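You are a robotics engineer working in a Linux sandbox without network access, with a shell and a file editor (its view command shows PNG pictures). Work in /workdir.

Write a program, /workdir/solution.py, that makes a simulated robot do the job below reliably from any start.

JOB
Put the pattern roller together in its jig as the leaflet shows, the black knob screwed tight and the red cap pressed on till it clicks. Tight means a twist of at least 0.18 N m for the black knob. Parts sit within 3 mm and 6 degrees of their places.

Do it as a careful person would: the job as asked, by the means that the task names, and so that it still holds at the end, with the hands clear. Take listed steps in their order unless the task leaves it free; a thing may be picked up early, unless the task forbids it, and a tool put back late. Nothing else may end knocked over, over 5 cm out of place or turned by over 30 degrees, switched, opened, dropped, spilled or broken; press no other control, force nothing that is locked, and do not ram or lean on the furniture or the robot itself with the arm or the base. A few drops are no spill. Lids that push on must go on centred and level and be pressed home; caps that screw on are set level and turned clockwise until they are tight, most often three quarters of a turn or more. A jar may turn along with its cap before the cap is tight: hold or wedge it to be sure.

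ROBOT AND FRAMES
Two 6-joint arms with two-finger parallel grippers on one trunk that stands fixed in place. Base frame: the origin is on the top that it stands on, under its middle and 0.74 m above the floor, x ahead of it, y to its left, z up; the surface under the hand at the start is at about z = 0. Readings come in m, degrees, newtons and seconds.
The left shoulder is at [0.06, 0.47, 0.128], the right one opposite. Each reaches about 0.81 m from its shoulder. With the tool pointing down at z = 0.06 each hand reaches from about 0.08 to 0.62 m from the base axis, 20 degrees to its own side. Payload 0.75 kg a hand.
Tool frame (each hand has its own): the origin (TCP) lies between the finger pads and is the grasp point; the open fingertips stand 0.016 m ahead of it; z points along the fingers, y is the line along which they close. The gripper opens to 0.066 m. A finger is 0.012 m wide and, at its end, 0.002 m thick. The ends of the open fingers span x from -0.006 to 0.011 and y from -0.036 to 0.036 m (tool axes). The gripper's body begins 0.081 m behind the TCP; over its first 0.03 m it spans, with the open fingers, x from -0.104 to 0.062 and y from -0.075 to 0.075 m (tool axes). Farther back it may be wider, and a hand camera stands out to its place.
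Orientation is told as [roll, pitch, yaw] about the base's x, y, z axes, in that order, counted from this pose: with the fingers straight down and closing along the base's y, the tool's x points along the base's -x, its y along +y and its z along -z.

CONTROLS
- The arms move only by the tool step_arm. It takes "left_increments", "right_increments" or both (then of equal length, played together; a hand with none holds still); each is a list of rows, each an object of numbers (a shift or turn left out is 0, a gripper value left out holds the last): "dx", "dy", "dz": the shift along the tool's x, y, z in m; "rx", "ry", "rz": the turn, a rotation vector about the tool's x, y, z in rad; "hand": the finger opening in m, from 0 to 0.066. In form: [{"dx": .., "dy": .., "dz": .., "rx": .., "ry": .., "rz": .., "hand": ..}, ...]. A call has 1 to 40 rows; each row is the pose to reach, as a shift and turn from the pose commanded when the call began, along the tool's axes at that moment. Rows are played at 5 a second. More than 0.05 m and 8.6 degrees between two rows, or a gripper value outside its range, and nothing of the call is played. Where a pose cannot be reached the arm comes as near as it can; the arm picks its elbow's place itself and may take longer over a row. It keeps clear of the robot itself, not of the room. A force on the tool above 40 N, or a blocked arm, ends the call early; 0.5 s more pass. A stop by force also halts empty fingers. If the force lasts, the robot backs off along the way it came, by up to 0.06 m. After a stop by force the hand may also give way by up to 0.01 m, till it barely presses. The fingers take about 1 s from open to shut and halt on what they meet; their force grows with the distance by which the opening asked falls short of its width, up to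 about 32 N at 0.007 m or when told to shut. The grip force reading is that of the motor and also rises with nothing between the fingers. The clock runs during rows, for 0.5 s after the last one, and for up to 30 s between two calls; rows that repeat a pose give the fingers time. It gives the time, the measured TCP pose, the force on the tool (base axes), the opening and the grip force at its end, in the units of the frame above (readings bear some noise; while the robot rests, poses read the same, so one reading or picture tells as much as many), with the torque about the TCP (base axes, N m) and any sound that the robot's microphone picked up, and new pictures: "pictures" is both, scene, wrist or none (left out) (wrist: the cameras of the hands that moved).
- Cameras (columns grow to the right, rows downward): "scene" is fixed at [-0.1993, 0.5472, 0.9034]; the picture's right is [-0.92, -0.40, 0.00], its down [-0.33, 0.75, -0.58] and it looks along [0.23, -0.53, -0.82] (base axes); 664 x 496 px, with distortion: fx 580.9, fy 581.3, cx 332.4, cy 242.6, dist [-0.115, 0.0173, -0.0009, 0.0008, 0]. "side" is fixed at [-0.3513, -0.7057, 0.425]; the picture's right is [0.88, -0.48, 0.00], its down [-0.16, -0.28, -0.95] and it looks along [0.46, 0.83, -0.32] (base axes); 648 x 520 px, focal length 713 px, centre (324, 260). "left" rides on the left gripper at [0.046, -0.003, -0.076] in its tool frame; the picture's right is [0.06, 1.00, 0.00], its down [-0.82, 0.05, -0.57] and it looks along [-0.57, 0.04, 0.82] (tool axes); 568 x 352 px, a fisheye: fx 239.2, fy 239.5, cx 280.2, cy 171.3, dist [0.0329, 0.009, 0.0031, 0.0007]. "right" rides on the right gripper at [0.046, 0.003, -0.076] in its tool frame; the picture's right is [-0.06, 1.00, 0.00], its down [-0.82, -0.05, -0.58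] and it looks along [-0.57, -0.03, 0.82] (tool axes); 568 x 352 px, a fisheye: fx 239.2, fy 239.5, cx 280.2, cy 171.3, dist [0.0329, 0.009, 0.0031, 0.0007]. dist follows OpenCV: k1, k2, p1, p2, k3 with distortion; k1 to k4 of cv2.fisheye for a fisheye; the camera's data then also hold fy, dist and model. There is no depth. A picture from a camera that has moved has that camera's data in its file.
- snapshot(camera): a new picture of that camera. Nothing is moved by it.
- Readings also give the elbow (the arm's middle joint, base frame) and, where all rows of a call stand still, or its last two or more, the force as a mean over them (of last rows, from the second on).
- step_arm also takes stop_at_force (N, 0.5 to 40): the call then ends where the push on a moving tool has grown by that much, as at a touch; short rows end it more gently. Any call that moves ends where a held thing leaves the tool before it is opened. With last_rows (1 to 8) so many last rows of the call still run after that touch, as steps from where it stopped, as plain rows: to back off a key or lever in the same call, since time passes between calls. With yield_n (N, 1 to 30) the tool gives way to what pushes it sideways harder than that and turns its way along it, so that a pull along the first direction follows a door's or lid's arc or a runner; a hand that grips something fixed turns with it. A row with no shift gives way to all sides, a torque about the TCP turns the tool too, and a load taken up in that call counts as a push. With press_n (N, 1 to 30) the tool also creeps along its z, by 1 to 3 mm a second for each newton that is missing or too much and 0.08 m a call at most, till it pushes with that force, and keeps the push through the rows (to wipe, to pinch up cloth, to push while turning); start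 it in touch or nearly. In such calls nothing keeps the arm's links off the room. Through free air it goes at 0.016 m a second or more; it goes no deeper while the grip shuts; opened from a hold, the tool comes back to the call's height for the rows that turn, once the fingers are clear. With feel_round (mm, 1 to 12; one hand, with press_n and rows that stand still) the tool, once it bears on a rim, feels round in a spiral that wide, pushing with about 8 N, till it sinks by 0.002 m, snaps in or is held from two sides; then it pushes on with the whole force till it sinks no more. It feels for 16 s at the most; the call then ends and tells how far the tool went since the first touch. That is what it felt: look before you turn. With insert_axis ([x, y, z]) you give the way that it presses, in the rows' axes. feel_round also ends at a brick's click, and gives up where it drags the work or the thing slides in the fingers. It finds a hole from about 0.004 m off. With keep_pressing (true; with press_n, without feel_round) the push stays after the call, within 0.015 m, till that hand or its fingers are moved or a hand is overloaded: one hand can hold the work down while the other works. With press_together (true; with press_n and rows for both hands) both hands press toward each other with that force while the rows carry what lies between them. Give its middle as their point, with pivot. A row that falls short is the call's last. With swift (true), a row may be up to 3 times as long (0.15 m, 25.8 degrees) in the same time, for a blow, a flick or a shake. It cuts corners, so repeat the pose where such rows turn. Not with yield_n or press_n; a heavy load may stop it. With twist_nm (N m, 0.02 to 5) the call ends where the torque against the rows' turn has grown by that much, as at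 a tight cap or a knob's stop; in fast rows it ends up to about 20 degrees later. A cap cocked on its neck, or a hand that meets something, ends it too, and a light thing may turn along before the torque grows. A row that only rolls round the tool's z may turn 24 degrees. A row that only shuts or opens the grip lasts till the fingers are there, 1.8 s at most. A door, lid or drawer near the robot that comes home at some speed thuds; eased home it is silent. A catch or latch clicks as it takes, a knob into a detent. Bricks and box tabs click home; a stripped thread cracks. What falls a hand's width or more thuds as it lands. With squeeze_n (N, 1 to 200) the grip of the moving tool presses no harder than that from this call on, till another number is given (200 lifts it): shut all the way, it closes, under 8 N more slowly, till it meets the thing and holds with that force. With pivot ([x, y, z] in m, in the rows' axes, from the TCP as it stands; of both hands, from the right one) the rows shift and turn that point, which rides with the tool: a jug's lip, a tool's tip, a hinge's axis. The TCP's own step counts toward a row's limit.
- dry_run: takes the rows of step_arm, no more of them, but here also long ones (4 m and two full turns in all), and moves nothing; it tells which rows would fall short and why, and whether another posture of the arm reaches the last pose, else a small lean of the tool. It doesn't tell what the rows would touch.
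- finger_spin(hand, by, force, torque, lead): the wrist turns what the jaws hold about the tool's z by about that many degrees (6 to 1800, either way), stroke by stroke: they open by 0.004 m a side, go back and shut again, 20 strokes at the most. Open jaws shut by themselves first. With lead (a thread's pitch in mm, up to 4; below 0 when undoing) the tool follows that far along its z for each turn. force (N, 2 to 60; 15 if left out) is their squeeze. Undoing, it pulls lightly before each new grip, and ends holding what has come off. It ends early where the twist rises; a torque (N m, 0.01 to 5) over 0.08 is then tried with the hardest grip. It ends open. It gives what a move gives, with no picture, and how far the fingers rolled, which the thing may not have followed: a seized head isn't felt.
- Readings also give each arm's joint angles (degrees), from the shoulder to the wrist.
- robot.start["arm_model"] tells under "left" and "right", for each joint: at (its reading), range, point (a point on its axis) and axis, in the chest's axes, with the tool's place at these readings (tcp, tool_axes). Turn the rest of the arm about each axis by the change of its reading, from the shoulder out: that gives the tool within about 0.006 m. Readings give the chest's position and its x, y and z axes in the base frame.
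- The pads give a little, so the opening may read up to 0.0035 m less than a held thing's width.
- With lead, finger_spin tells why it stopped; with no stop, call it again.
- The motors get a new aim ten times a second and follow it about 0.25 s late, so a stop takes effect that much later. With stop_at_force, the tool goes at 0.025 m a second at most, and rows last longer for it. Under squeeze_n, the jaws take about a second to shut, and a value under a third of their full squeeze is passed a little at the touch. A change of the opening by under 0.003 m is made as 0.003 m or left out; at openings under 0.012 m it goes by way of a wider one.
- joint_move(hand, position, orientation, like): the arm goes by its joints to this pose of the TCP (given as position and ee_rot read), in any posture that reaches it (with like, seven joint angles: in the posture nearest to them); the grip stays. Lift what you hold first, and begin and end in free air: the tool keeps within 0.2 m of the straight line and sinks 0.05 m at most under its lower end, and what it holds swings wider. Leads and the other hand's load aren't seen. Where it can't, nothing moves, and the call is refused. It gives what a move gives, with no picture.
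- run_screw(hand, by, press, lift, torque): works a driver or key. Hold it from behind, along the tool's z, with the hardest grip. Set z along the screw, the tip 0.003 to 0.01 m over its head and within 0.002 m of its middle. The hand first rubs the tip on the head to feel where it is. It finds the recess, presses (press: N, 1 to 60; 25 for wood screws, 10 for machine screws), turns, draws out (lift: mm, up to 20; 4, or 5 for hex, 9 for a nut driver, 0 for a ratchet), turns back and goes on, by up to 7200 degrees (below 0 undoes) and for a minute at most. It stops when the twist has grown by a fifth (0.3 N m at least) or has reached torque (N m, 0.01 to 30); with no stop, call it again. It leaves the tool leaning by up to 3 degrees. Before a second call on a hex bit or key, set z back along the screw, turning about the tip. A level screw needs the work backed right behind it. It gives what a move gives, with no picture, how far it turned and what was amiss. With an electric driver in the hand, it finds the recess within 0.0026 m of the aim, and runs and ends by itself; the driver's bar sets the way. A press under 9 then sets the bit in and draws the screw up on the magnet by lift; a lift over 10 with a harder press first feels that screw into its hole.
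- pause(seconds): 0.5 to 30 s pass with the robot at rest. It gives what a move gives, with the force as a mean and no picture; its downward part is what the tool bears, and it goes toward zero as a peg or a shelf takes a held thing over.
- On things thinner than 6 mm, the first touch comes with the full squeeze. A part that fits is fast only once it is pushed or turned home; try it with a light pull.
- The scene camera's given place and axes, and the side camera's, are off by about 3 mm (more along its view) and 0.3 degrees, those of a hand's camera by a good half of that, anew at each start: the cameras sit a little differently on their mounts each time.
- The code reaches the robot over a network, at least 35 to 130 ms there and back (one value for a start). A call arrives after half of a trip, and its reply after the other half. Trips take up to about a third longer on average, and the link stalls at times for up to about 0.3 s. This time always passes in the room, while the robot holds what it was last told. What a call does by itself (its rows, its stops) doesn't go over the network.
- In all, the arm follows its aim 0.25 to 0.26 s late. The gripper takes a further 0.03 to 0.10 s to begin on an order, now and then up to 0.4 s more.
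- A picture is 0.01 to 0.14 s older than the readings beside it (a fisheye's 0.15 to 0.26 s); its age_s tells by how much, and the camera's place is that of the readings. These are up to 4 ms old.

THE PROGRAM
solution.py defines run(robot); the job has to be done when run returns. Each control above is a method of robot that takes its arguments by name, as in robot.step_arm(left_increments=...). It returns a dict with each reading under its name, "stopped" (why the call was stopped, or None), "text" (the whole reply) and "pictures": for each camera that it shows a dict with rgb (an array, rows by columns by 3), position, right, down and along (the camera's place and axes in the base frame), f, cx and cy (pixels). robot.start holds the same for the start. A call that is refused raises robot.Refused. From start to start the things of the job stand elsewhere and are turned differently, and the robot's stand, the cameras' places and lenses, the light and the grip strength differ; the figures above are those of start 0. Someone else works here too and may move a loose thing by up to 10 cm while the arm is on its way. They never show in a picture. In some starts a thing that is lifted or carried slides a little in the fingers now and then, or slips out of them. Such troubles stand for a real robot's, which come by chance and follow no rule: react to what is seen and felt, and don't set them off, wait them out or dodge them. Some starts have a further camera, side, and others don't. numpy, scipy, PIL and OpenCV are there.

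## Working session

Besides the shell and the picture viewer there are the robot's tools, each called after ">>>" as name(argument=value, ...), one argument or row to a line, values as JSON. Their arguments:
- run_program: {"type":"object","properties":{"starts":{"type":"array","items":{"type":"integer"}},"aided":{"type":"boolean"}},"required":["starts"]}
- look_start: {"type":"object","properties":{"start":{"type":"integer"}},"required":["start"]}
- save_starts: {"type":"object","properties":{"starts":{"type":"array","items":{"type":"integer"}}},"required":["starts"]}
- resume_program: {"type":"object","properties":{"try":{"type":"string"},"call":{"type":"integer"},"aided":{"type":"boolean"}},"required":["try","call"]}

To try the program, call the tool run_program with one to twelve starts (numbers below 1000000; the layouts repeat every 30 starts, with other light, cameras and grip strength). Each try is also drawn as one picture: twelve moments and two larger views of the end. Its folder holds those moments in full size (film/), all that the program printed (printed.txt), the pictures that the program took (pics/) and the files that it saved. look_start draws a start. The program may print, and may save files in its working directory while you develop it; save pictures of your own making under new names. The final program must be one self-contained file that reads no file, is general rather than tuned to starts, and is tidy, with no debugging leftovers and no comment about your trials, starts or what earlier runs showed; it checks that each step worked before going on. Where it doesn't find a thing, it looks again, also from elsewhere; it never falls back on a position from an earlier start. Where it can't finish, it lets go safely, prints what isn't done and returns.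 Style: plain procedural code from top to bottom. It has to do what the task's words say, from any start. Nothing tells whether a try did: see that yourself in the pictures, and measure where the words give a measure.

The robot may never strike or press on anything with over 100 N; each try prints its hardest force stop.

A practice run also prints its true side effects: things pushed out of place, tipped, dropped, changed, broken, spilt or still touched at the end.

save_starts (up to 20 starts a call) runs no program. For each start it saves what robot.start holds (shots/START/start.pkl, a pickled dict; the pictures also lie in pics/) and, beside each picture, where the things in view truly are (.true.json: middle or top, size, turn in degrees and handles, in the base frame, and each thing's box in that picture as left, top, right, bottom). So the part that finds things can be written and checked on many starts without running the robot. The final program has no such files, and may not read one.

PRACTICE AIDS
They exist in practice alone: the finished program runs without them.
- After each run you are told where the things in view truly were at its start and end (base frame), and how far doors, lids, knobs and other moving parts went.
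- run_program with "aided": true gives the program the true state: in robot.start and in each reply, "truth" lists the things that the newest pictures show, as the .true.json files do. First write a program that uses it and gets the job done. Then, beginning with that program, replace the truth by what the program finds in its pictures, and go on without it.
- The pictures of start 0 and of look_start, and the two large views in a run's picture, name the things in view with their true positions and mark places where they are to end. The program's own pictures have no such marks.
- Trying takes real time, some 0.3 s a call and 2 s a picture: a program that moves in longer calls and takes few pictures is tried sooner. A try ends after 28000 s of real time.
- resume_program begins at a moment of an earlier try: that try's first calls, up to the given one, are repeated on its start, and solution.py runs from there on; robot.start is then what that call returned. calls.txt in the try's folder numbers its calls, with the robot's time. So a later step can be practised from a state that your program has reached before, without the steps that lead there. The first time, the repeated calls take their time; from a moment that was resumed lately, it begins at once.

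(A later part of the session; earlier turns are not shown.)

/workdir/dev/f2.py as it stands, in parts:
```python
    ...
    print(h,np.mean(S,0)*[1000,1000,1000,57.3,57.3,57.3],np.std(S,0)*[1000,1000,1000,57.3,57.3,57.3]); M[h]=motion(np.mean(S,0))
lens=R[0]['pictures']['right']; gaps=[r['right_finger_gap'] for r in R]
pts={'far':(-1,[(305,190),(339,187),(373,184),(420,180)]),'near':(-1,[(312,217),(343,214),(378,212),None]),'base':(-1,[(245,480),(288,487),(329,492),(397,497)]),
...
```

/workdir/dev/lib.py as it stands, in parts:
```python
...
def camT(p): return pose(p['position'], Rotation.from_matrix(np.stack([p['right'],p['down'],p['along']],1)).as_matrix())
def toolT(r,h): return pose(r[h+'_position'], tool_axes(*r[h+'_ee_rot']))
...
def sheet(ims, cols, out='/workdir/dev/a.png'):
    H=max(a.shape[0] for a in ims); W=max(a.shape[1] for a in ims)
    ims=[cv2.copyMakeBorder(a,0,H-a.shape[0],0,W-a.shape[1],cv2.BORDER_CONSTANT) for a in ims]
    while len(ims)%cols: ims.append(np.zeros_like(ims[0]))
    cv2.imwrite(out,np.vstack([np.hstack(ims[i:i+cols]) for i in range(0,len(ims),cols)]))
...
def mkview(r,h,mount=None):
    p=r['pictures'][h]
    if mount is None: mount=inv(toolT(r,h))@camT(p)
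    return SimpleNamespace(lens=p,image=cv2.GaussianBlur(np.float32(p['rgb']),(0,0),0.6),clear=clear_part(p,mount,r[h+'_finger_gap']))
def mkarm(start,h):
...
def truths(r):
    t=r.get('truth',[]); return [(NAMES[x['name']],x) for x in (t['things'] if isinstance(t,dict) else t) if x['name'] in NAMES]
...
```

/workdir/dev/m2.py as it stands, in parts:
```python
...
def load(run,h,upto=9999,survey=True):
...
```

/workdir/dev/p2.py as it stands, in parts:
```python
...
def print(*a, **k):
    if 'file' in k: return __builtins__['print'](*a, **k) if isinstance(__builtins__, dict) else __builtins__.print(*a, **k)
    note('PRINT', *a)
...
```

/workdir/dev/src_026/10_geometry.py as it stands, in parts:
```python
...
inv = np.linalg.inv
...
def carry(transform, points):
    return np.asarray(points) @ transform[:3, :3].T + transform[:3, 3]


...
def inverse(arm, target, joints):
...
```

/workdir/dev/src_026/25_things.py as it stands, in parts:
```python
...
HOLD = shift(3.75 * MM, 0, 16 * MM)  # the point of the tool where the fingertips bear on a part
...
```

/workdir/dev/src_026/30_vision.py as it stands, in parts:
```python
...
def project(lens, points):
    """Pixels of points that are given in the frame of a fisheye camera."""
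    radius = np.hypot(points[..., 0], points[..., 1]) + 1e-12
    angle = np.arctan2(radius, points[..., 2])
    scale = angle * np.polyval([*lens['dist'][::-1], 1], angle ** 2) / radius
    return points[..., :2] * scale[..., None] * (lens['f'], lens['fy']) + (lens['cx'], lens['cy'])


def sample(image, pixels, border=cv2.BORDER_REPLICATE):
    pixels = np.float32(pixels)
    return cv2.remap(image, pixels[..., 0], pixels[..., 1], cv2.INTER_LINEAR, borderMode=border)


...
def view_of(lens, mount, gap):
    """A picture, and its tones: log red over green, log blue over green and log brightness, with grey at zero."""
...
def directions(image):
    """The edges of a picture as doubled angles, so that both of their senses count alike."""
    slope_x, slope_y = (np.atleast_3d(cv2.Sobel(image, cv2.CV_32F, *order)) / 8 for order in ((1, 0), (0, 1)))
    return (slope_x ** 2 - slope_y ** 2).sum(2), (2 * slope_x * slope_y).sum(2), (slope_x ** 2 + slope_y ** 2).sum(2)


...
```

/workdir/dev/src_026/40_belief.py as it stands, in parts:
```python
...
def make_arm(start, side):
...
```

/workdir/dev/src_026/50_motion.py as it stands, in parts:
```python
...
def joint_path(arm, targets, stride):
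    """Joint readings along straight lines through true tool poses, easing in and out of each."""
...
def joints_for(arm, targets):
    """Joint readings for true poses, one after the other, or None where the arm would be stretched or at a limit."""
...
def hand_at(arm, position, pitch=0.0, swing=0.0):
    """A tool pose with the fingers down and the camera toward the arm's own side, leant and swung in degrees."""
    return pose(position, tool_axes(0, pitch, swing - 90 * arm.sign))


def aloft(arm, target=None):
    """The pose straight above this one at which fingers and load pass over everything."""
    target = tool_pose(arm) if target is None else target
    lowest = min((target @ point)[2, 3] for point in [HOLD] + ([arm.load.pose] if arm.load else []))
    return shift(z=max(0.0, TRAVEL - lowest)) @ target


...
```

>>> run_program(
  starts=[101,102],
)

```text
start 101: the program ran to its end; ended at 958 s after 527 calls; force stops 0; side effects: none; picture: runs/028_start101/film.png
truly, at the start (base frame, m): blue wave ring middle [0.14, 0.212, 0.015], turned -91.0 degrees; orange diamond ring middle [0.046, 0.298, 0.015], turned -79.0 degrees; teal bubble ring middle [0.141, 0.296, 0.015], turned -67.0 degrees; red zigzag ring middle [0.045, 0.213, 0.015], turned -55.0 degrees; brass collar middle [0.07, 0.359, 0.012], turned 89.0 degrees; brass collar middle [0.12, 0.358, 0.012], turned 89.0 degrees; square core middle [0.137, -0.172, 0.036], turned -104.0 degrees; ink roller middle [0.121, -0.235, 0.044], turned -104.0 degrees; wooden grip middle [0.105, -0.298, 0.044], turned -104.0 degrees; side plate middle [0.001, -0.205, 0.019], turned -104.0 degrees; black knob middle [0.053, -0.259, 0.017], turned 76.0 degrees; red axle cap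 middle [0.073, -0.182, 0.016], turned 76.0 degrees; pattern roller leaflet middle [0.422, -0.054, 0.133], turned -84.0 degrees; roller frame middle [0.125, 0.03, 0.072], turned -90.0 degrees; roller jig middle [0.125, 0.03, 0.015], turned -90.0 degrees; ring board middle [0.091, 0.275, 0.004], turned -91.0 degrees
truly, at the end (base frame, m): blue wave ring middle [0.125, 0.084, 0.045], turned -91.0 degrees; orange diamond ring middle [0.125, 0.084, 0.059], turned -91.0 degrees; teal bubble ring middle [0.124, 0.085, 0.073], turned -91.0 degrees; red zigzag ring middle [0.124, 0.085, 0.087], turned -91.0 degrees; brass collar middle [0.125, 0.084, 0.098], turned 78.0 degrees; brass collar middle [0.125, 0.085, 0.035], turned 79.0 degrees; square core middle [0.125, 0.085, 0.066], turned -91.0 degrees; ink roller middle [0.124, 0.045, 0.067], turned -105.0 degrees; wooden grip middle [0.123, -0.031, 0.067], turned -105.0 degrees; side plate middle [0.124, 0.028, 0.106], turned -92.0 degrees; black knob middle [0.123, -0.031, 0.118], turned 41.0 degrees; red axle cap middle [0.125, 0.084, 0.117], turned 74.0 degrees; ring board middle [0.093, 0.266, 0.004], turned -91.0 degrees; large blue pan middle [0.197, -0.432, 0.008], turned -88.0 degrees; large pink pan middle [0.27, -0.432, 0.008], turned -84.0 degrees; large red pan middle [0.197, -0.492, 0.008], turned -94.0 degrees
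collar: the arm fell short
collar: the arm fell short
collar: the arm fell short
The roller is put together.

start 102: the program ran to its end; ended at 806 s after 411 calls; force stops 0; side effects: none; picture: runs/028_start102/film.png
truly, at the start (base frame, m): blue wave ring middle [0.134, 0.208, 0.015], turned -94.0 degrees; orange diamond ring middle [0.046, 0.3, 0.015], turned -82.0 degrees; teal bubble ring middle [0.14, 0.293, 0.015], turned -70.0 degrees; red zigzag ring middle [0.039, 0.215, 0.015], turned -58.0 degrees; brass collar middle [0.073, 0.359, 0.012], turned 86.0 degrees; brass collar middle [0.123, 0.355, 0.012], turned 86.0 degrees; square core middle [0.148, -0.154, 0.036], turned -99.0 degrees; ink roller middle [0.139, -0.218, 0.044], turned -99.0 degrees; wooden grip middle [0.129, -0.282, 0.044], turned -99.0 degrees; side plate middle [0.016, -0.199, 0.019], turned -99.0 degrees; black knob middle [0.073, -0.249, 0.017], turned 81.0 degrees; red axle cap middle [0.085, -0.169, 0.016], turned 81.0 degrees; pattern roller leaflet middle [0.392, 0.157, 0.133], turned -92.0 degrees; roller frame middle [0.125, 0.03, 0.072], turned -90.0 degrees; roller jig middle [0.125, 0.03, 0.015], turned -90.0 degrees; ring board middle [0.089, 0.275, 0.004], turned -94.0 degrees
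truly, at the end (base frame, m): blue wave ring middle [0.126, 0.085, 0.045], turned -90.0 degrees; orange diamond ring middle [0.126, 0.085, 0.059], turned -90.0 degrees; teal bubble ring middle [0.126, 0.085, 0.073], turned -90.0 degrees; red zigzag ring middle [0.126, 0.085, 0.087], turned -91.0 degrees; brass collar middle [0.126, 0.085, 0.098], turned 79.0 degrees; brass collar middle [0.126, 0.085, 0.035], turned 80.0 degrees; square core middle [0.126, 0.085, 0.066], turned -91.0 degrees; ink roller middle [0.126, 0.045, 0.067], turned -98.0 degrees; wooden grip middle [0.125, -0.03, 0.067], turned -91.0 degrees; side plate middle [0.126, 0.027, 0.106], turned -91.0 degrees; black knob middle [0.125, -0.03, 0.118], turned 49.0 degrees; red axle cap middle [0.126, 0.085, 0.117], turned 81.0 degrees; large blue pan middle [0.197, -0.432, 0.008], turned -88.0 degrees; large pink pan middle [0.27, -0.432, 0.008], turned -84.0 degrees; ring board middle [0.089, 0.275, 0.004], turned -94.0 degrees; large red pan middle [0.197, -0.492, 0.008], turned -94.0 degrees
The roller is put together.
```

```bash
cd /workdir && ls runs/028_start101 | head; grep -n -i -E "short|reach" runs/028_start101/calls.txt | cut -c1-300 | head -20; sed -n 1,5p runs/028_start101/calls.txt | cut -c1-300; grep -h "PRINT" runs/02[346]*/trace.txt | sed 's/^[0-9]* //' | sort | uniq -c | sort -rn
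```

```text
calls.txt
film
film.png
pics
printed.txt
solution.py
1 0.9 s joint_move
2 6.3 s step_arm
3 7.1 s joint_move
4 12.9 s step_arm
5 17.0 s step_arm
     26 PRINT The roller is put together.
     16 PRINT collar: the arm fell short
      9 PRINT side plate: it is nowhere to be had
      5 PRINT collar: it is not where it was seen
      4 PRINT collar: it sticks above its seat
      3 PRINT collar: the fingers did not close on it
      3 PRINT collar: stopped in row 2 (left hand): the force on the tool passed its limit at 40 N (the readings are from after the stop); the commanded pose is now the measured one
      3 PRINT collar: it is nowhere to be had
      2 PRINT orange ring: it is not where it was seen
      2 PRINT Not done: collar, core, blue ring, orange ring, teal ring, red ring, collar, grip, ink roller, side plate, red cap, knob
      1 PRINT side plate: the jig is not to be found
      1 PRINT side plate: stopped in row 6 (right hand): the held thing left the tool; the commanded pose is now the measured one
      1 PRINT red ring: it is not where it was seen
      1 PRINT red cap: it is not where it was seen
      1 PRINT collar: stopped in row 5 (left hand): the held thing left the tool; the commanded pose is now the measured one
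      1 PRINT collar: stopped in row 2 (left hand): the force on the tool passed its limit at 45 N (the readings are from after the stop); the commanded pose is now the measured one
      1 PRINT collar: stopped in row 2 (left hand): the force on the tool passed its limit at 43 N (the readings are from after the stop); the commanded pose is now the measured one
      1 PRINT collar: stopped in row 2 (left hand): the force on the tool passed its limit at 41 N (the readings are from after the stop); the commanded pose is now the measured one
      1 PRINT blue ring: it is not where it was seen
      1 PRINT Not done: side plate, red cap, knob
      1 PRINT Not done: collar, grip, ink roller, side plate, red cap, knob
```

```bash
cd /workdir && python - <<'E'
exec(open('dev/lib.py').read())
s=pickle.load(open('shots/0/start.pkl','rb'))
print(s['arm_model']['right']['range'])
E
grep -l "left the fingers\|show between" runs/0*/trace.txt | head -30; grep "PRINT" runs/02[346]*/trace.txt | cut -c1-140
```

```text
[[-175.0, 175.0], [-104.0, 70.0], [0.0, 0.0], [2.0, 178.0], [-175.0, 175.0], [-105.0, 126.0], [-175.0, 175.0]]
runs/023_start31/trace.txt:38 PRINT collar: it sticks above its seat
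runs/023_start31/trace.txt:63 PRINT collar: it sticks above its seat
runs/023_start31/trace.txt:103 PRINT collar: it sticks above its seat
runs/023_start31/trace.txt:123 PRINT collar: it sticks above its seat
runs/023_start31/trace.txt:140 PRINT collar: stopped in row 2 (left hand): the force on the tool passed its limit at 40 N (the readings are 
runs/023_start31/trace.txt:151 PRINT collar: stopped in row 2 (left hand): the force on the tool passed its limit at 40 N (the readings are 
runs/023_start31/trace.txt:163 PRINT collar: stopped in row 2 (left hand): the force on the tool passed its limit at 41 N (the readings are 
runs/023_start31/trace.txt:175 PRINT collar: stopped in row 2 (left hand): the force on the tool passed its limit at 40 N (the readings are 
runs/023_start31/trace.txt:188 PRINT collar: stopped in row 2 (left hand): the force on the tool passed its limit at 45 N (the readings are 
runs/023_start31/trace.txt:201 PRINT collar: stopped in row 2 (left hand): the force on the tool passed its limit at 43 N (the readings are 
runs/023_start31/trace.txt:205 PRINT Not done: collar, core, blue ring, orange ring, teal ring, red ring, collar, grip, ink roller, side pla
runs/023_start32/trace.txt:432 PRINT The roller is put together.
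runs/023_start33/trace.txt:15 PRINT collar: the fingers did not close on it
runs/023_start33/trace.txt:27 PRINT collar: the fingers did not close on it
runs/023_start33/trace.txt:39 PRINT collar: the fingers did not close on it
runs/023_start33/trace.txt:44 PRINT collar: it is not where it was seen
runs/023_start33/trace.txt:111 PRINT collar: it is nowhere to be had
runs/023_start33/trace.txt:174 PRINT collar: it is nowhere to be had
runs/023_start33/trace.txt:206 PRINT collar: it is not where it was seen
runs/023_start33/trace.txt:266 PRINT collar: it is not where it was seen
runs/023_start33/trace.txt:329 PRINT collar: it is nowhere to be had
runs/023_start33/trace.txt:392 PRINT collar: it is not where it was seen
runs/023_start33/trace.txt:395 PRINT Not done: collar, core, blue ring, orange ring, teal ring, red ring, collar, grip, ink roller, side pla
runs/023_start34/trace.txt:279 PRINT side plate: the jig is not to be found
runs/023_start34/trace.txt:438 PRINT The roller is put together.
runs/023_start35/trace.txt:414 PRINT The roller is put together.
runs/023_start38/trace.txt:108 PRINT orange ring: it is not where it was seen
runs/023_start38/trace.txt:420 PRINT The roller is put together.
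runs/024_start100/trace.txt:182 PRINT collar: the arm fell short
runs/024_start100/trace.txt:190 PRINT collar: the arm fell short
runs/024_start100/trace.txt:440 PRINT The roller is put together.
runs/024_start31/trace.txt:153 PRINT red ring: it is not where it was seen
runs/024_start31/trace.txt:410 PRINT The roller is put together.
runs/024_start33/trace.txt:392 PRINT The roller is put together.
runs/024_start66/trace.txt:429 PRINT The roller is put together.
runs/024_start67/trace.txt:422 PRINT The roller is put together.
runs/024_start69/trace.txt:416 PRINT The roller is put together.
runs/024_start71/trace.txt:10 PRINT collar: the arm fell short
runs/024_start71/trace.txt:16 PRINT collar: the arm fell short
runs/024_start71/trace.txt:22 PRINT collar: the arm fell short
runs/024_start71/trace.txt:28 PRINT collar: the arm fell short
runs/024_start71/trace.txt:234 PRINT collar: the arm fell short
runs/024_start71/trace.txt:245 PRINT collar: the arm fell short
runs/024_start71/trace.txt:256 PRINT collar: the arm fell short
runs/024_start71/trace.txt:267 PRINT collar: the arm fell short
runs/024_start71/trace.txt:278 PRINT collar: the arm fell short
runs/024_start71/trace.txt:289 PRINT collar: the arm fell short
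runs/024_start71/trace.txt:300 PRINT collar: the arm fell short
runs/024_start71/trace.txt:311 PRINT collar: the arm fell short
runs/024_start71/trace.txt:322 PRINT collar: the arm fell short
runs/024_start71/trace.txt:333 PRINT collar: the arm fell short
runs/024_start71/trace.txt:337 PRINT Not done: collar, grip, ink roller, side plate, red cap, knob
runs/024_start72/trace.txt:410 PRINT The roller is put together.
runs/024_start73/trace.txt:103 PRINT orange ring: it is not where it was seen
runs/024_start73/trace.txt:409 PRINT The roller is put together.
runs/024_start74/trace.txt:420 PRINT The roller is put together.
runs/024_start75/trace.txt:405 PRINT The roller is put together.
runs/024_start76/trace.txt:409 PRINT The roller is put together.
runs/026_start71/trace.txt:17 PRINT collar: stopped in row 5 (left hand): the held thing left the tool; the commanded pose is now the measur
runs/026_start71/trace.txt:92 PRINT blue ring: it is not where it was seen
runs/026_start71/trace.txt:489 PRINT The roller is put together.
runs/026_start77/trace.txt:436 PRINT The roller is put together.
runs/026_start78/trace.txt:422 PRINT The roller is put together.
runs/026_start79/trace.txt:281 PRINT side plate: stopped in row 6 (right hand): the held thing left the tool; the commanded pose is now the 
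runs/026_start79/trace.txt:311 PRINT side plate: it is nowhere to be had
runs/026_start79/trace.txt:338 PRINT side plate: it is nowhere to be had
runs/026_start79/trace.txt:365 PRINT side plate: it is nowhere to be had
runs/026_start79/trace.txt:392 PRINT side plate: it is nowhere to be had
runs/026_start79/trace.txt:419 PRINT side plate: it is nowhere to be had
runs/026_start79/trace.txt:446 PRINT side plate: it is nowhere to be had
runs/026_start79/trace.txt:473 PRINT side plate: it is nowhere to be had
runs/026_start79/trace.txt:500 PRINT side plate: it is nowhere to be had
runs/026_start79/trace.txt:527 PRINT side plate: it is nowhere to be had
runs/026_start79/trace.txt:529 PRINT Not done: side plate, red cap, knob
runs/026_start80/trace.txt:418 PRINT The roller is put together.
runs/026_start81/trace.txt:427 PRINT The roller is put together.
runs/026_start82/trace.txt:301 PRINT red cap: it is not where it was seen
runs/026_start82/trace.txt:413 PRINT The roller is put together.
runs/026_start83/trace.txt:443 PRINT The roller is put together.
runs/026_start84/trace.txt:424 PRINT The roller is put together.
runs/026_start85/trace.txt:192 PRINT collar: it is not where it was seen
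runs/026_start85/trace.txt:426 PRINT The roller is put together.
runs/026_start86/trace.txt:422 PRINT The roller is put together.
runs/026_start87/trace.txt:405 PRINT The roller is put together.
```

```bash
cd /workdir && grep -h DROP runs/027_start[127]/trace.txt | grep -E "core|ink" | cut -c1-200; python - <<'E'
exec(open('dev/lib.py').read())
for run in ('027_start1','027_start2','027_start7'):
    L=pickle.load(open('runs/%s/log.pkl'%run,'rb'))
    print(run,[(i,list(l[2]['pictures'])[0][0]) for i,l in enumerate(L) if l[2].get('pictures') and any(x.get('tilt',0) and x.get('tilt')>45 for n,x in truths(l[2]))])
    print([x for n,x in truths(L[-1][2]) if (x.get('tilt') or 0)>5])
E
```

```text
66 DROP core [('quare core', [0.156, -0.161, 0.036], 0)]
91 DROP ink roller [('ink roller', [0.124, -0.265, 0.02], 90), ('arts board', [0.087, -0.218, 0.011], 0)]
67 DROP core [('quare core', [0.138, -0.143, 0.036], 0)]
89 DROP ink roller [('ink roller', [0.105, -0.248, 0.02], 90), ('arts board', [0.066, -0.199, 0.011], 0), ('ller frame', [0.125, 0.03, 0.072], 0)]
67 DROP core [('quare core', [0.128, -0.182, 0.017], 90)]
93 DROP ink roller [('ink roller', [0.136, -0.224, 0.044], 0), ('arts board', [0.075, -0.209, 0.011], 0), ('ller frame', [0.125, 0.03, 0.072], 0)]
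027_start1 [(91, 'r'), (92, 'r'), (93, 'r'), (94, 'r'), (95, 'r'), (96, 'r'), (98, 'r'), (99, 'r'), (107, 'r'), (110, 'r'), (111, 'r'), (113, 'r'), (114, 'r'), (121, 'r'), (124, 'r'), (125, 'r'), (127, 'r'), (128, 'r'), (134, 'r'), (137, 'r'), (138, 'r'), (139, 'r'), (140, 'r'), (141, 'r')]
[{'name': 'ink roller', 'centre': [0.126, -0.267, 0.02], 'size': [0.026, 0.025, 0.071], 'yaw': 143.0, 'tilt': 90, 'foot_top_z': [0.004, 0.037]}]
027_start2 [(89, 'r'), (90, 'r'), (91, 'r'), (92, 'r'), (93, 'r'), (94, 'r'), (96, 'r'), (97, 'r'), (104, 'r'), (108, 'r'), (110, 'r'), (111, 'r'), (117, 'r'), (120, 'r'), (121, 'r'), (123, 'r'), (124, 'r'), (133, 'r'), (136, 'r'), (137, 'r'), (138, 'r'), (139, 'r'), (140, 'r')]
[{'name': 'ink roller', 'centre': [0.105, -0.249, 0.02], 'size': [0.026, 0.025, 0.071], 'yaw': 140.0, 'tilt': 90, 'foot_top_z': [0.004, 0.037]}]
027_start7 [(67, 'r'), (68, 'r'), (69, 'r'), (71, 'r'), (72, 'r'), (78, 'r'), (80, 'r'), (81, 'r'), (83, 'r'), (84, 'r'), (91, 'r'), (93, 'r'), (94, 'r'), (95, 'r'), (96, 'r'), (97, 'r'), (98, 'r'), (100, 'r'), (101, 'r'), (107, 'r'), (110, 'r'), (111, 'r'), (113, 'r'), (114, 'r'), (119, 'r'), (122, 'r'), (123, 'r'), (125, 'r'), (126, 'r'), (132, 'r'), (135, 'r'), (136, 'r'), (137, 'r'), (138, 'r'), (139, 'r')]
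[{'name': 'square core', 'centre': [0.128, -0.184, 0.017], 'size': [0.018, 0.018, 0.056], 'yaw': -35.0, 'tilt': 90, 'foot_top_z': [0.008, 0.026]}]
```

```bash
cd /workdir && python - <<'E'
exec(open('dev/lib.py').read())
ims=[]
for run,idx in (('027_start1',(91,95,139)),('027_start2',(89,93,96)),('027_start7',(67,68,96)),('026_start79',(286,290,292))):
    L=pickle.load(open('runs/%s/log.pkl'%run,'rb'))
    for i in idx:
        while not L[i][2].get('pictures'): i+=1
        im=np.ascontiguousarray(list(L[i][2]['pictures'].values())[0]['rgb'][:,:,::-1]); cv2.putText(im,'%s %d'%(run,i),(4,16),0,.5,(0,255,255),1); ims.append(im)
sheet(ims,3)
E
```

```text
(no output)
```

View /workdir/dev/a.png

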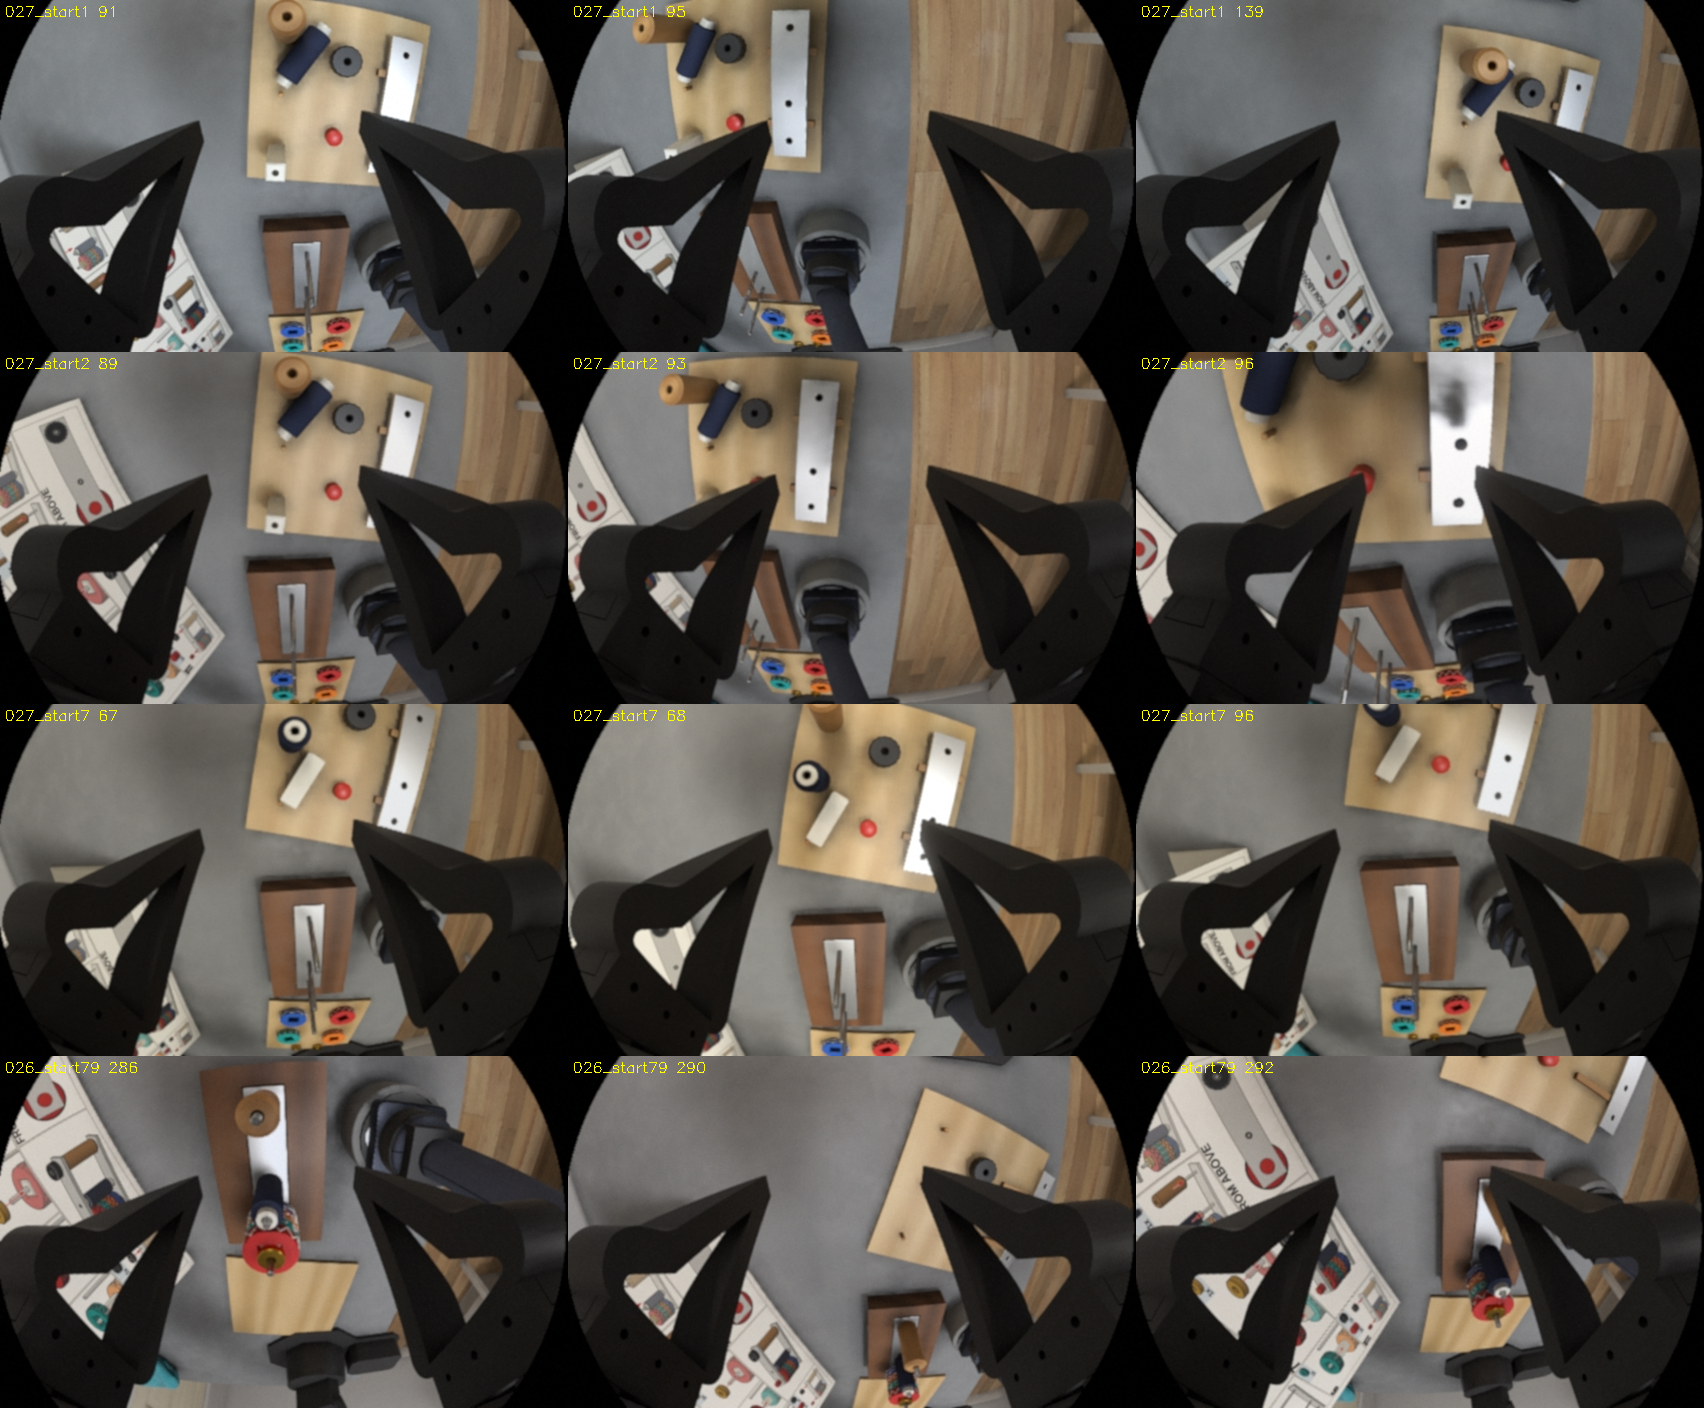

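```bash
cd /workdir && python - <<'E'
exec(open('dev/lib.py').read())
s=pickle.load(open('shots/0/start.pkl','rb'))
arm=make_arm(s,'right'); 
arm.joints=inverse(arm,hand_at(arm,(0.12,-0.22,0.18),10),arm.zero)
print(np.degrees(arm.joints))
for spot in ((0.24,-0.25),(0.24,-0.12),(0.1,-0.2)):
  for pitch in (-55,45):
    print(spot,pitch)
    for swing in range(-150,151,30):
        t=hand_at(arm,(0,0,0),pitch,swing); t[:3,3]=np.r_[spot,0.03]-carry(t,HOLD[:3,3])
        path=np.degrees(joint_path(arm,[aloft(arm,t),t],0.03)); ok=joints_for(arm,[aloft(arm,t),t])
        w=carry(t,carry(inv(arm.tool_at_zero),arm.points[4]))
        print('  ',swing,bool(ok),np.round(path[-1]).astype(int),'min j5 %d'%path[:,4].min(),'wrist',np.round(w*1000).astype(int))
E
python - <<'E'
import json,glob
for i in range(30):
    seen={}
    for f in glob.glob('/workdir/shots/%d/pics/*.true.json'%i):
        t=json.load(open(f)); t=t['things'] if isinstance(t,dict) else t
        for x in t:
            c=x.get('centre')
            if c and -0.1<c[0]<0.5 and c[1]<0.2 and c[1]>-0.5 and not any(w in x['name'] for w in ('ring','collar','core','roller frame','roller jig','ink roller','grip','plate','knob','cap','board')): seen[x['name']]=(c[:2],x['size'],x.get('yaw'))
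    print(i,'; '.join('%s %s %s %s'%(k[-12:],v[0],[round(a*1000) for a in v[1]],v[2]) for k,v in seen.items())[:260])
E
```

```text
[ 78.11 -11.85 112.83  -2.06  88.84 -11.72]
(0.24, -0.25) -55
   -150 True [ 76  24 113 -35  89 152] min j5 84 wrist [153 -99 157]
   -120 True [ 85  15 130 -51  74 147] min j5 74 wrist [  89 -163  157]
   -90 True [ 89   4 148 -73  59 147] min j5 58 wrist [  65 -250  157]
   -60 True [  78   -8  165 -115   42  154] min j5 37 wrist [  89 -337  157]
   -30 True [  37  -11  169  146   35 -165] min j5 19 wrist [ 153 -401  157]
   0 True [  14    0  155   86   53 -149] min j5 52 wrist [ 240 -425  157]
   30 True [  14   11  137   58   68 -147] min j5 68 wrist [ 327 -401  157]
   60 True [  22   21  119   40   83 -149] min j5 77 wrist [ 391 -337  157]
   90 True [  32   29  104   26   97 -157] min j5 82 wrist [ 415 -250  157]
   120 True [  43   34   95   11  106 -170] min j5 86 wrist [ 391 -163  157]
   150 False [  54   35   93   -5  107 -185] min j5 88 wrist [327 -99 157]
(0.24, -0.25) 45
   -150 True [ 18   6 137  52  61  42] min j5 61 wrist [ 318 -384  180]
   -120 True [ 24  16 121  36  76  35] min j5 76 wrist [ 374 -328  180]
   -90 True [ 33  24 107  23  89  24] min j5 88 wrist [ 395 -250  180]
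   -60 True [43 29 99 10 96 11] min j5 89 wrist [ 374 -172  180]
   -30 True [54 29 98 -4 98 -5] min j5 90 wrist [ 318 -116  180]
   0 True [ 64  26 104 -18  92 -20] min j5 90 wrist [240 -95 180]
   30 True [ 74  19 115 -31  81 -31] min j5 81 wrist [ 162 -116  180]
   60 True [ 81  10 131 -46  67 -40] min j5 67 wrist [ 106 -172  180]
   90 True [ 84  -1 147 -65  51 -46] min j5 50 wrist [  85 -250  180]
   120 True [ 72 -13 161 -98  29 -48] min j5 28 wrist [ 106 -328  180]
   150 False [  40  -17  164  127   18 -322] min j5 14 wrist [ 162 -384  180]
(0.24, -0.12) -55
   -150 True [ 80  43  76 -33 105 144] min j5 84 wrist [153  31 157]
   -120 True [ 86  32  98 -48  85 137] min j5 76 wrist [ 89 -33 157]
   -90 True [ 89  20 120 -67  63 135] min j5 63 wrist [  65 -120  157]
   -60 True [  84   10  139 -100   42  141] min j5 41 wrist [  89 -207  157]
   -30 False [  65    4  148 -171   28  175] min j5 4 wrist [ 153 -271  157]
   0 True [  44    8  142  110   38 -145] min j5 35 wrist [ 240 -295  157]
   30 True [  37   18  124   71   59 -135] min j5 59 wrist [ 327 -271  157]
   60 True [  38   30  102   51   81 -136] min j5 74 wrist [ 391 -207  157]
   90 True [  45   41   80   36  101 -142] min j5 81 wrist [ 415 -120  157]
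   120 False [  53   51   61   21  119 -156] min j5 86 wrist [391 -33 157]
   150 False [  62   56   51    2  127 -178] min j5 88 wrist [327  31 157]
(0.24, -0.12) 45
   -150 True [ 40  15 123  61  53  56] min j5 52 wrist [ 318 -254  180]
   -120 True [ 41  26 104  44  74  49] min j5 74 wrist [ 374 -198  180]
   -90 True [46 37 84 31 93 38] min j5 89 wrist [ 395 -120  180]
   -60 False [ 54  45  68  17 109  23] min j5 89 wrist [374 -42 180]
   -30 False [ 62  49  60   2 116   2] min j5 90 wrist [318  14 180]
   0 False [ 70  46  66 -15 111 -19] min j5 90 wrist [240  35 180]
   30 True [ 78  38  81 -28  97 -36] min j5 90 wrist [162  14 180]
   60 True [ 84  28 100 -41  78 -47] min j5 77 wrist [106 -42 180]
   90 True [ 86  17 120 -57  57 -55] min j5 56 wrist [  85 -120  180]
   120 True [ 81   7 136 -83  33 -58] min j5 33 wrist [ 106 -198  180]
   150 True [  65    2  144 -162   11  -14] min j5 3 wrist [ 162 -254  180]
(0.1, -0.2) -55
   -150 True [ 96  30 102 -19 100 162] min j5 85 wrist [ 13 -49 157]
   -120 True [107  23 115 -34  89 153] min j5 80 wrist [ -51 -113  157]
   -90 True [116  14 131 -49  75 148] min j5 73 wrist [ -75 -200  157]
   -60 True [121   3 149 -71  60 148] min j5 59 wrist [ -51 -287  157]
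   -30 True [ 112   -9  166 -111   43  154] min j5 40 wrist [  13 -351  157]
   0 True [  67  -13  171  146   35 -165] min j5 18 wrist [ 100 -375  157]
   30 True [  43   -2  157   85   53 -150] min j5 53 wrist [ 187 -351  157]
   60 True [  44   10  139   58   68 -148] min j5 68 wrist [ 251 -287  157]
   90 True [  52   20  122   40   83 -150] min j5 80 wrist [ 275 -200  157]
   120 True [  62   27  107   26   95 -158] min j5 85 wrist [ 251 -113  157]
   150 True [  73   32   98   11  104 -170] min j5 88 wrist [187 -49 157]
(0.1, -0.2) 45
   -150 True [ 49  -8 155  75  44  47] min j5 43 wrist [ 178 -334  180]
   -120 True [ 48   5 139  52  61  41] min j5 61 wrist [ 234 -278  180]
   -90 True [ 54  15 124  36  76  34] min j5 75 wrist [ 255 -200  180]
   -60 True [ 63  22 110  23  87  24] min j5 87 wrist [ 234 -122  180]
   -30 True [ 74  27 102  10  95  11] min j5 90 wrist [178 -66 180]
   0 True [ 85  28 101  -4  97  -4] min j5 90 wrist [100 -45 180]
   30 True [ 95  25 106 -17  91 -18] min j5 90 wrist [ 22 -66 180]
   60 True [105  18 117 -30  81 -30] min j5 81 wrist [ -34 -122  180]
   90 True [113   9 132 -45  68 -38] min j5 67 wrist [ -55 -200  180]
   120 True [116  -2 149 -64  52 -44] min j5 52 wrist [ -34 -278  180]
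   150 True [105 -15 163 -95  30 -49] min j5 30 wrist [  22 -334  180]
0 ller leaflet [0.406, 0.001] [420, 193, 265] -92.0
1 ller leaflet [0.395, 0.051] [420, 193, 265] -85.0
2 ller leaflet [0.403, -0.076] [420, 193, 265] -70.0
3 ller leaflet [0.403, -0.07] [420, 193, 265] -71.0
4 ller leaflet [0.41, -0.016] [420, 193, 265] -94.0
5 ller leaflet [0.402, 0.107] [420, 193, 265] -102.0
6 ller leaflet [0.428, 0.067] [420, 193, 265] -83.0
7 ller leaflet [0.451, 0.106] [420, 193, 265] -93.0
8 ller leaflet [0.45, -0.019] [420, 193, 265] -70.0
9 ller leaflet [0.421, 0.067] [420, 193, 265] -92.0
10 ller leaflet [0.408, 0.089] [420, 193, 265] -105.0
11 ller leaflet [0.422, -0.054] [420, 193, 265] -84.0
12 ller leaflet [0.392, 0.157] [420, 193, 265] -92.0
13 ller leaflet [0.419, 0.051] [420, 193, 265] -93.0
14 ller leaflet [0.381, 0.064] [420, 193, 265] -101.0
15 ller leaflet [0.43, -0.014] [420, 193, 265] -102.0
16 ller leaflet [0.431, 0.037] [420, 193, 265] -110.0
17 ller leaflet [0.379, 0.158] [420, 193, 265] -87.0
18 ller leaflet [0.406, 0.018] [420, 193, 265] -75.0
19 ller leaflet [0.404, 0.009] [420, 193, 265] -72.0
20 ller leaflet [0.391, -0.069] [420, 193, 265] -93.0
21 ller leaflet [0.414, 0.022] [420, 193, 265] -88.0
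22 ller leaflet [0.431, 0.023] [420, 193, 265] -89.0
23 ller leaflet [0.416, 0.022] [420, 193, 265] -88.0
24 ller leaflet [0.452, 0.096] [420, 193, 265] -99.0
25 ller leaflet [0.434, 0.064] [420, 193, 265] -80.0
26 ller leaflet [0.398, 0.1] [420, 193, 265] -76.0
27 ller leaflet [0.438, 0.122] [420, 193, 265] -74.0
28 ller leaflet [0.433, 0.047] [420, 193, 265] -106.0
29 ller leaflet [0.429, 0.007] [420, 193, 265] -71.0
```

```bash
cd /workdir && cat dev/sub.py && python - <<'E'
exec(open('dev/lib.py').read())
for run,idx,name in (('027_start1',(91,95,139),'ink roller'),('027_start2',(89,93,96),'ink roller'),('027_start7',(67,68,96),'core')):
    L=pickle.load(open('runs/%s/log.pkl'%run,'rb'))
    for i in idx:
        while not L[i][2].get('pictures'): i+=1
        r=L[i][2]; p=r['pictures']['right']; v=view_of(p,inv(toolT(r,'right'))@camT(p),r['right_finger_gap'])
        pts={('027_start1',91):(303,57),('027_start1',95):(128,52),('027_start1',139):(345,98),('027_start2',89):(305,58),('027_start2',93):(151,62),('027_start2',96):(135,30),('027_start7',67):(303,76),('027_start7',68):(259,115),('027_start7',96):(262,50)}
        x,y=pts[(run,idx[list(idx).index(min(idx,key=lambda j:abs(j-i)))])]
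        print(run,i,np.median(v.tones[y-5:y+6,x-5:x+6].reshape(-1,3),0))
L=pickle.load(open('runs/027_start2/log.pkl','rb')); r=L[93][2]; p=r['pictures']['right']; v=view_of(p,inv(toolT(r,'right'))@camT(p),r['right_finger_gap'])
print('grip side',np.median(v.tones[33:43,125:140].reshape(-1,3),0))
ims=[]
for run,i in (('027_start1',91),('027_start2',89),('027_start7',68),('026_start79',288),('026_start80',30),('026_start83',300)):
    L=pickle.load(open('runs/%s/log.pkl'%run,'rb'))
    while not L[i][2].get('pictures'): i+=1
    r=L[i][2]; h=list(r['pictures'])[0]; p=r['pictures'][h]; v=view_of(p,inv(toolT(r,h))@camT(p),r[h+'_finger_gap']); sg=1 if h=='left' else -1
    x,y=np.meshgrid(np.arange(-0.04,0.29,0.002),np.arange(0.06,0.38,0.002)*sg)
    px=project(p,carry(inv(camT(p)),np.dstack([x,y,0*x+0.004])))
    pw=np.sqrt(directions(sample(v.tones,px))[2]); cl=sample(v.clear,px,cv2.BORDER_CONSTANT)>.99
    im=sample(np.ascontiguousarray(p['rgb'][:,:,::-1]),px); o=im.copy()
    o[pw>0.015]=(0,255,255); o[pw>0.025]=(0,0,255); o[~cl]=0
    ims+= [cv2.resize(np.hstack([im,o]),None,fx=1.6,fy=1.6)]
sheet(ims,2)
E
```

```text
def sub(f,a,b):
    f='/workdir/'+f; s=open(f).read(); assert s.count(a)==1,(f,a,s.count(a)); open(f,'w').write(s.replace(a,b))
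def between(f,a,b,new):
    f='/workdir/'+f; s=open(f).read(); i=s.index(a); j=s.index(b,i) if b else len(s); open(f,'w').write(s[:i]+new+s[j:])
027_start1 91 [-0.09  0.29 -0.79]
027_start1 95 [-0.08  0.3  -0.65]
027_start1 139 [-0.09  0.29 -0.77]
027_start2 89 [-0.08  0.3  -0.89]
027_start2 93 [-0.09  0.29 -0.74]
027_start2 96 [-0.08  0.29 -1.13]
027_start7 67 [ 0.01 -0.03  0.52]
027_start7 68 [ 0.02 -0.05  0.36]
027_start7 96 [ 0.03 -0.05  0.31]
grip side [ 0.3  -0.43 -0.49]
```

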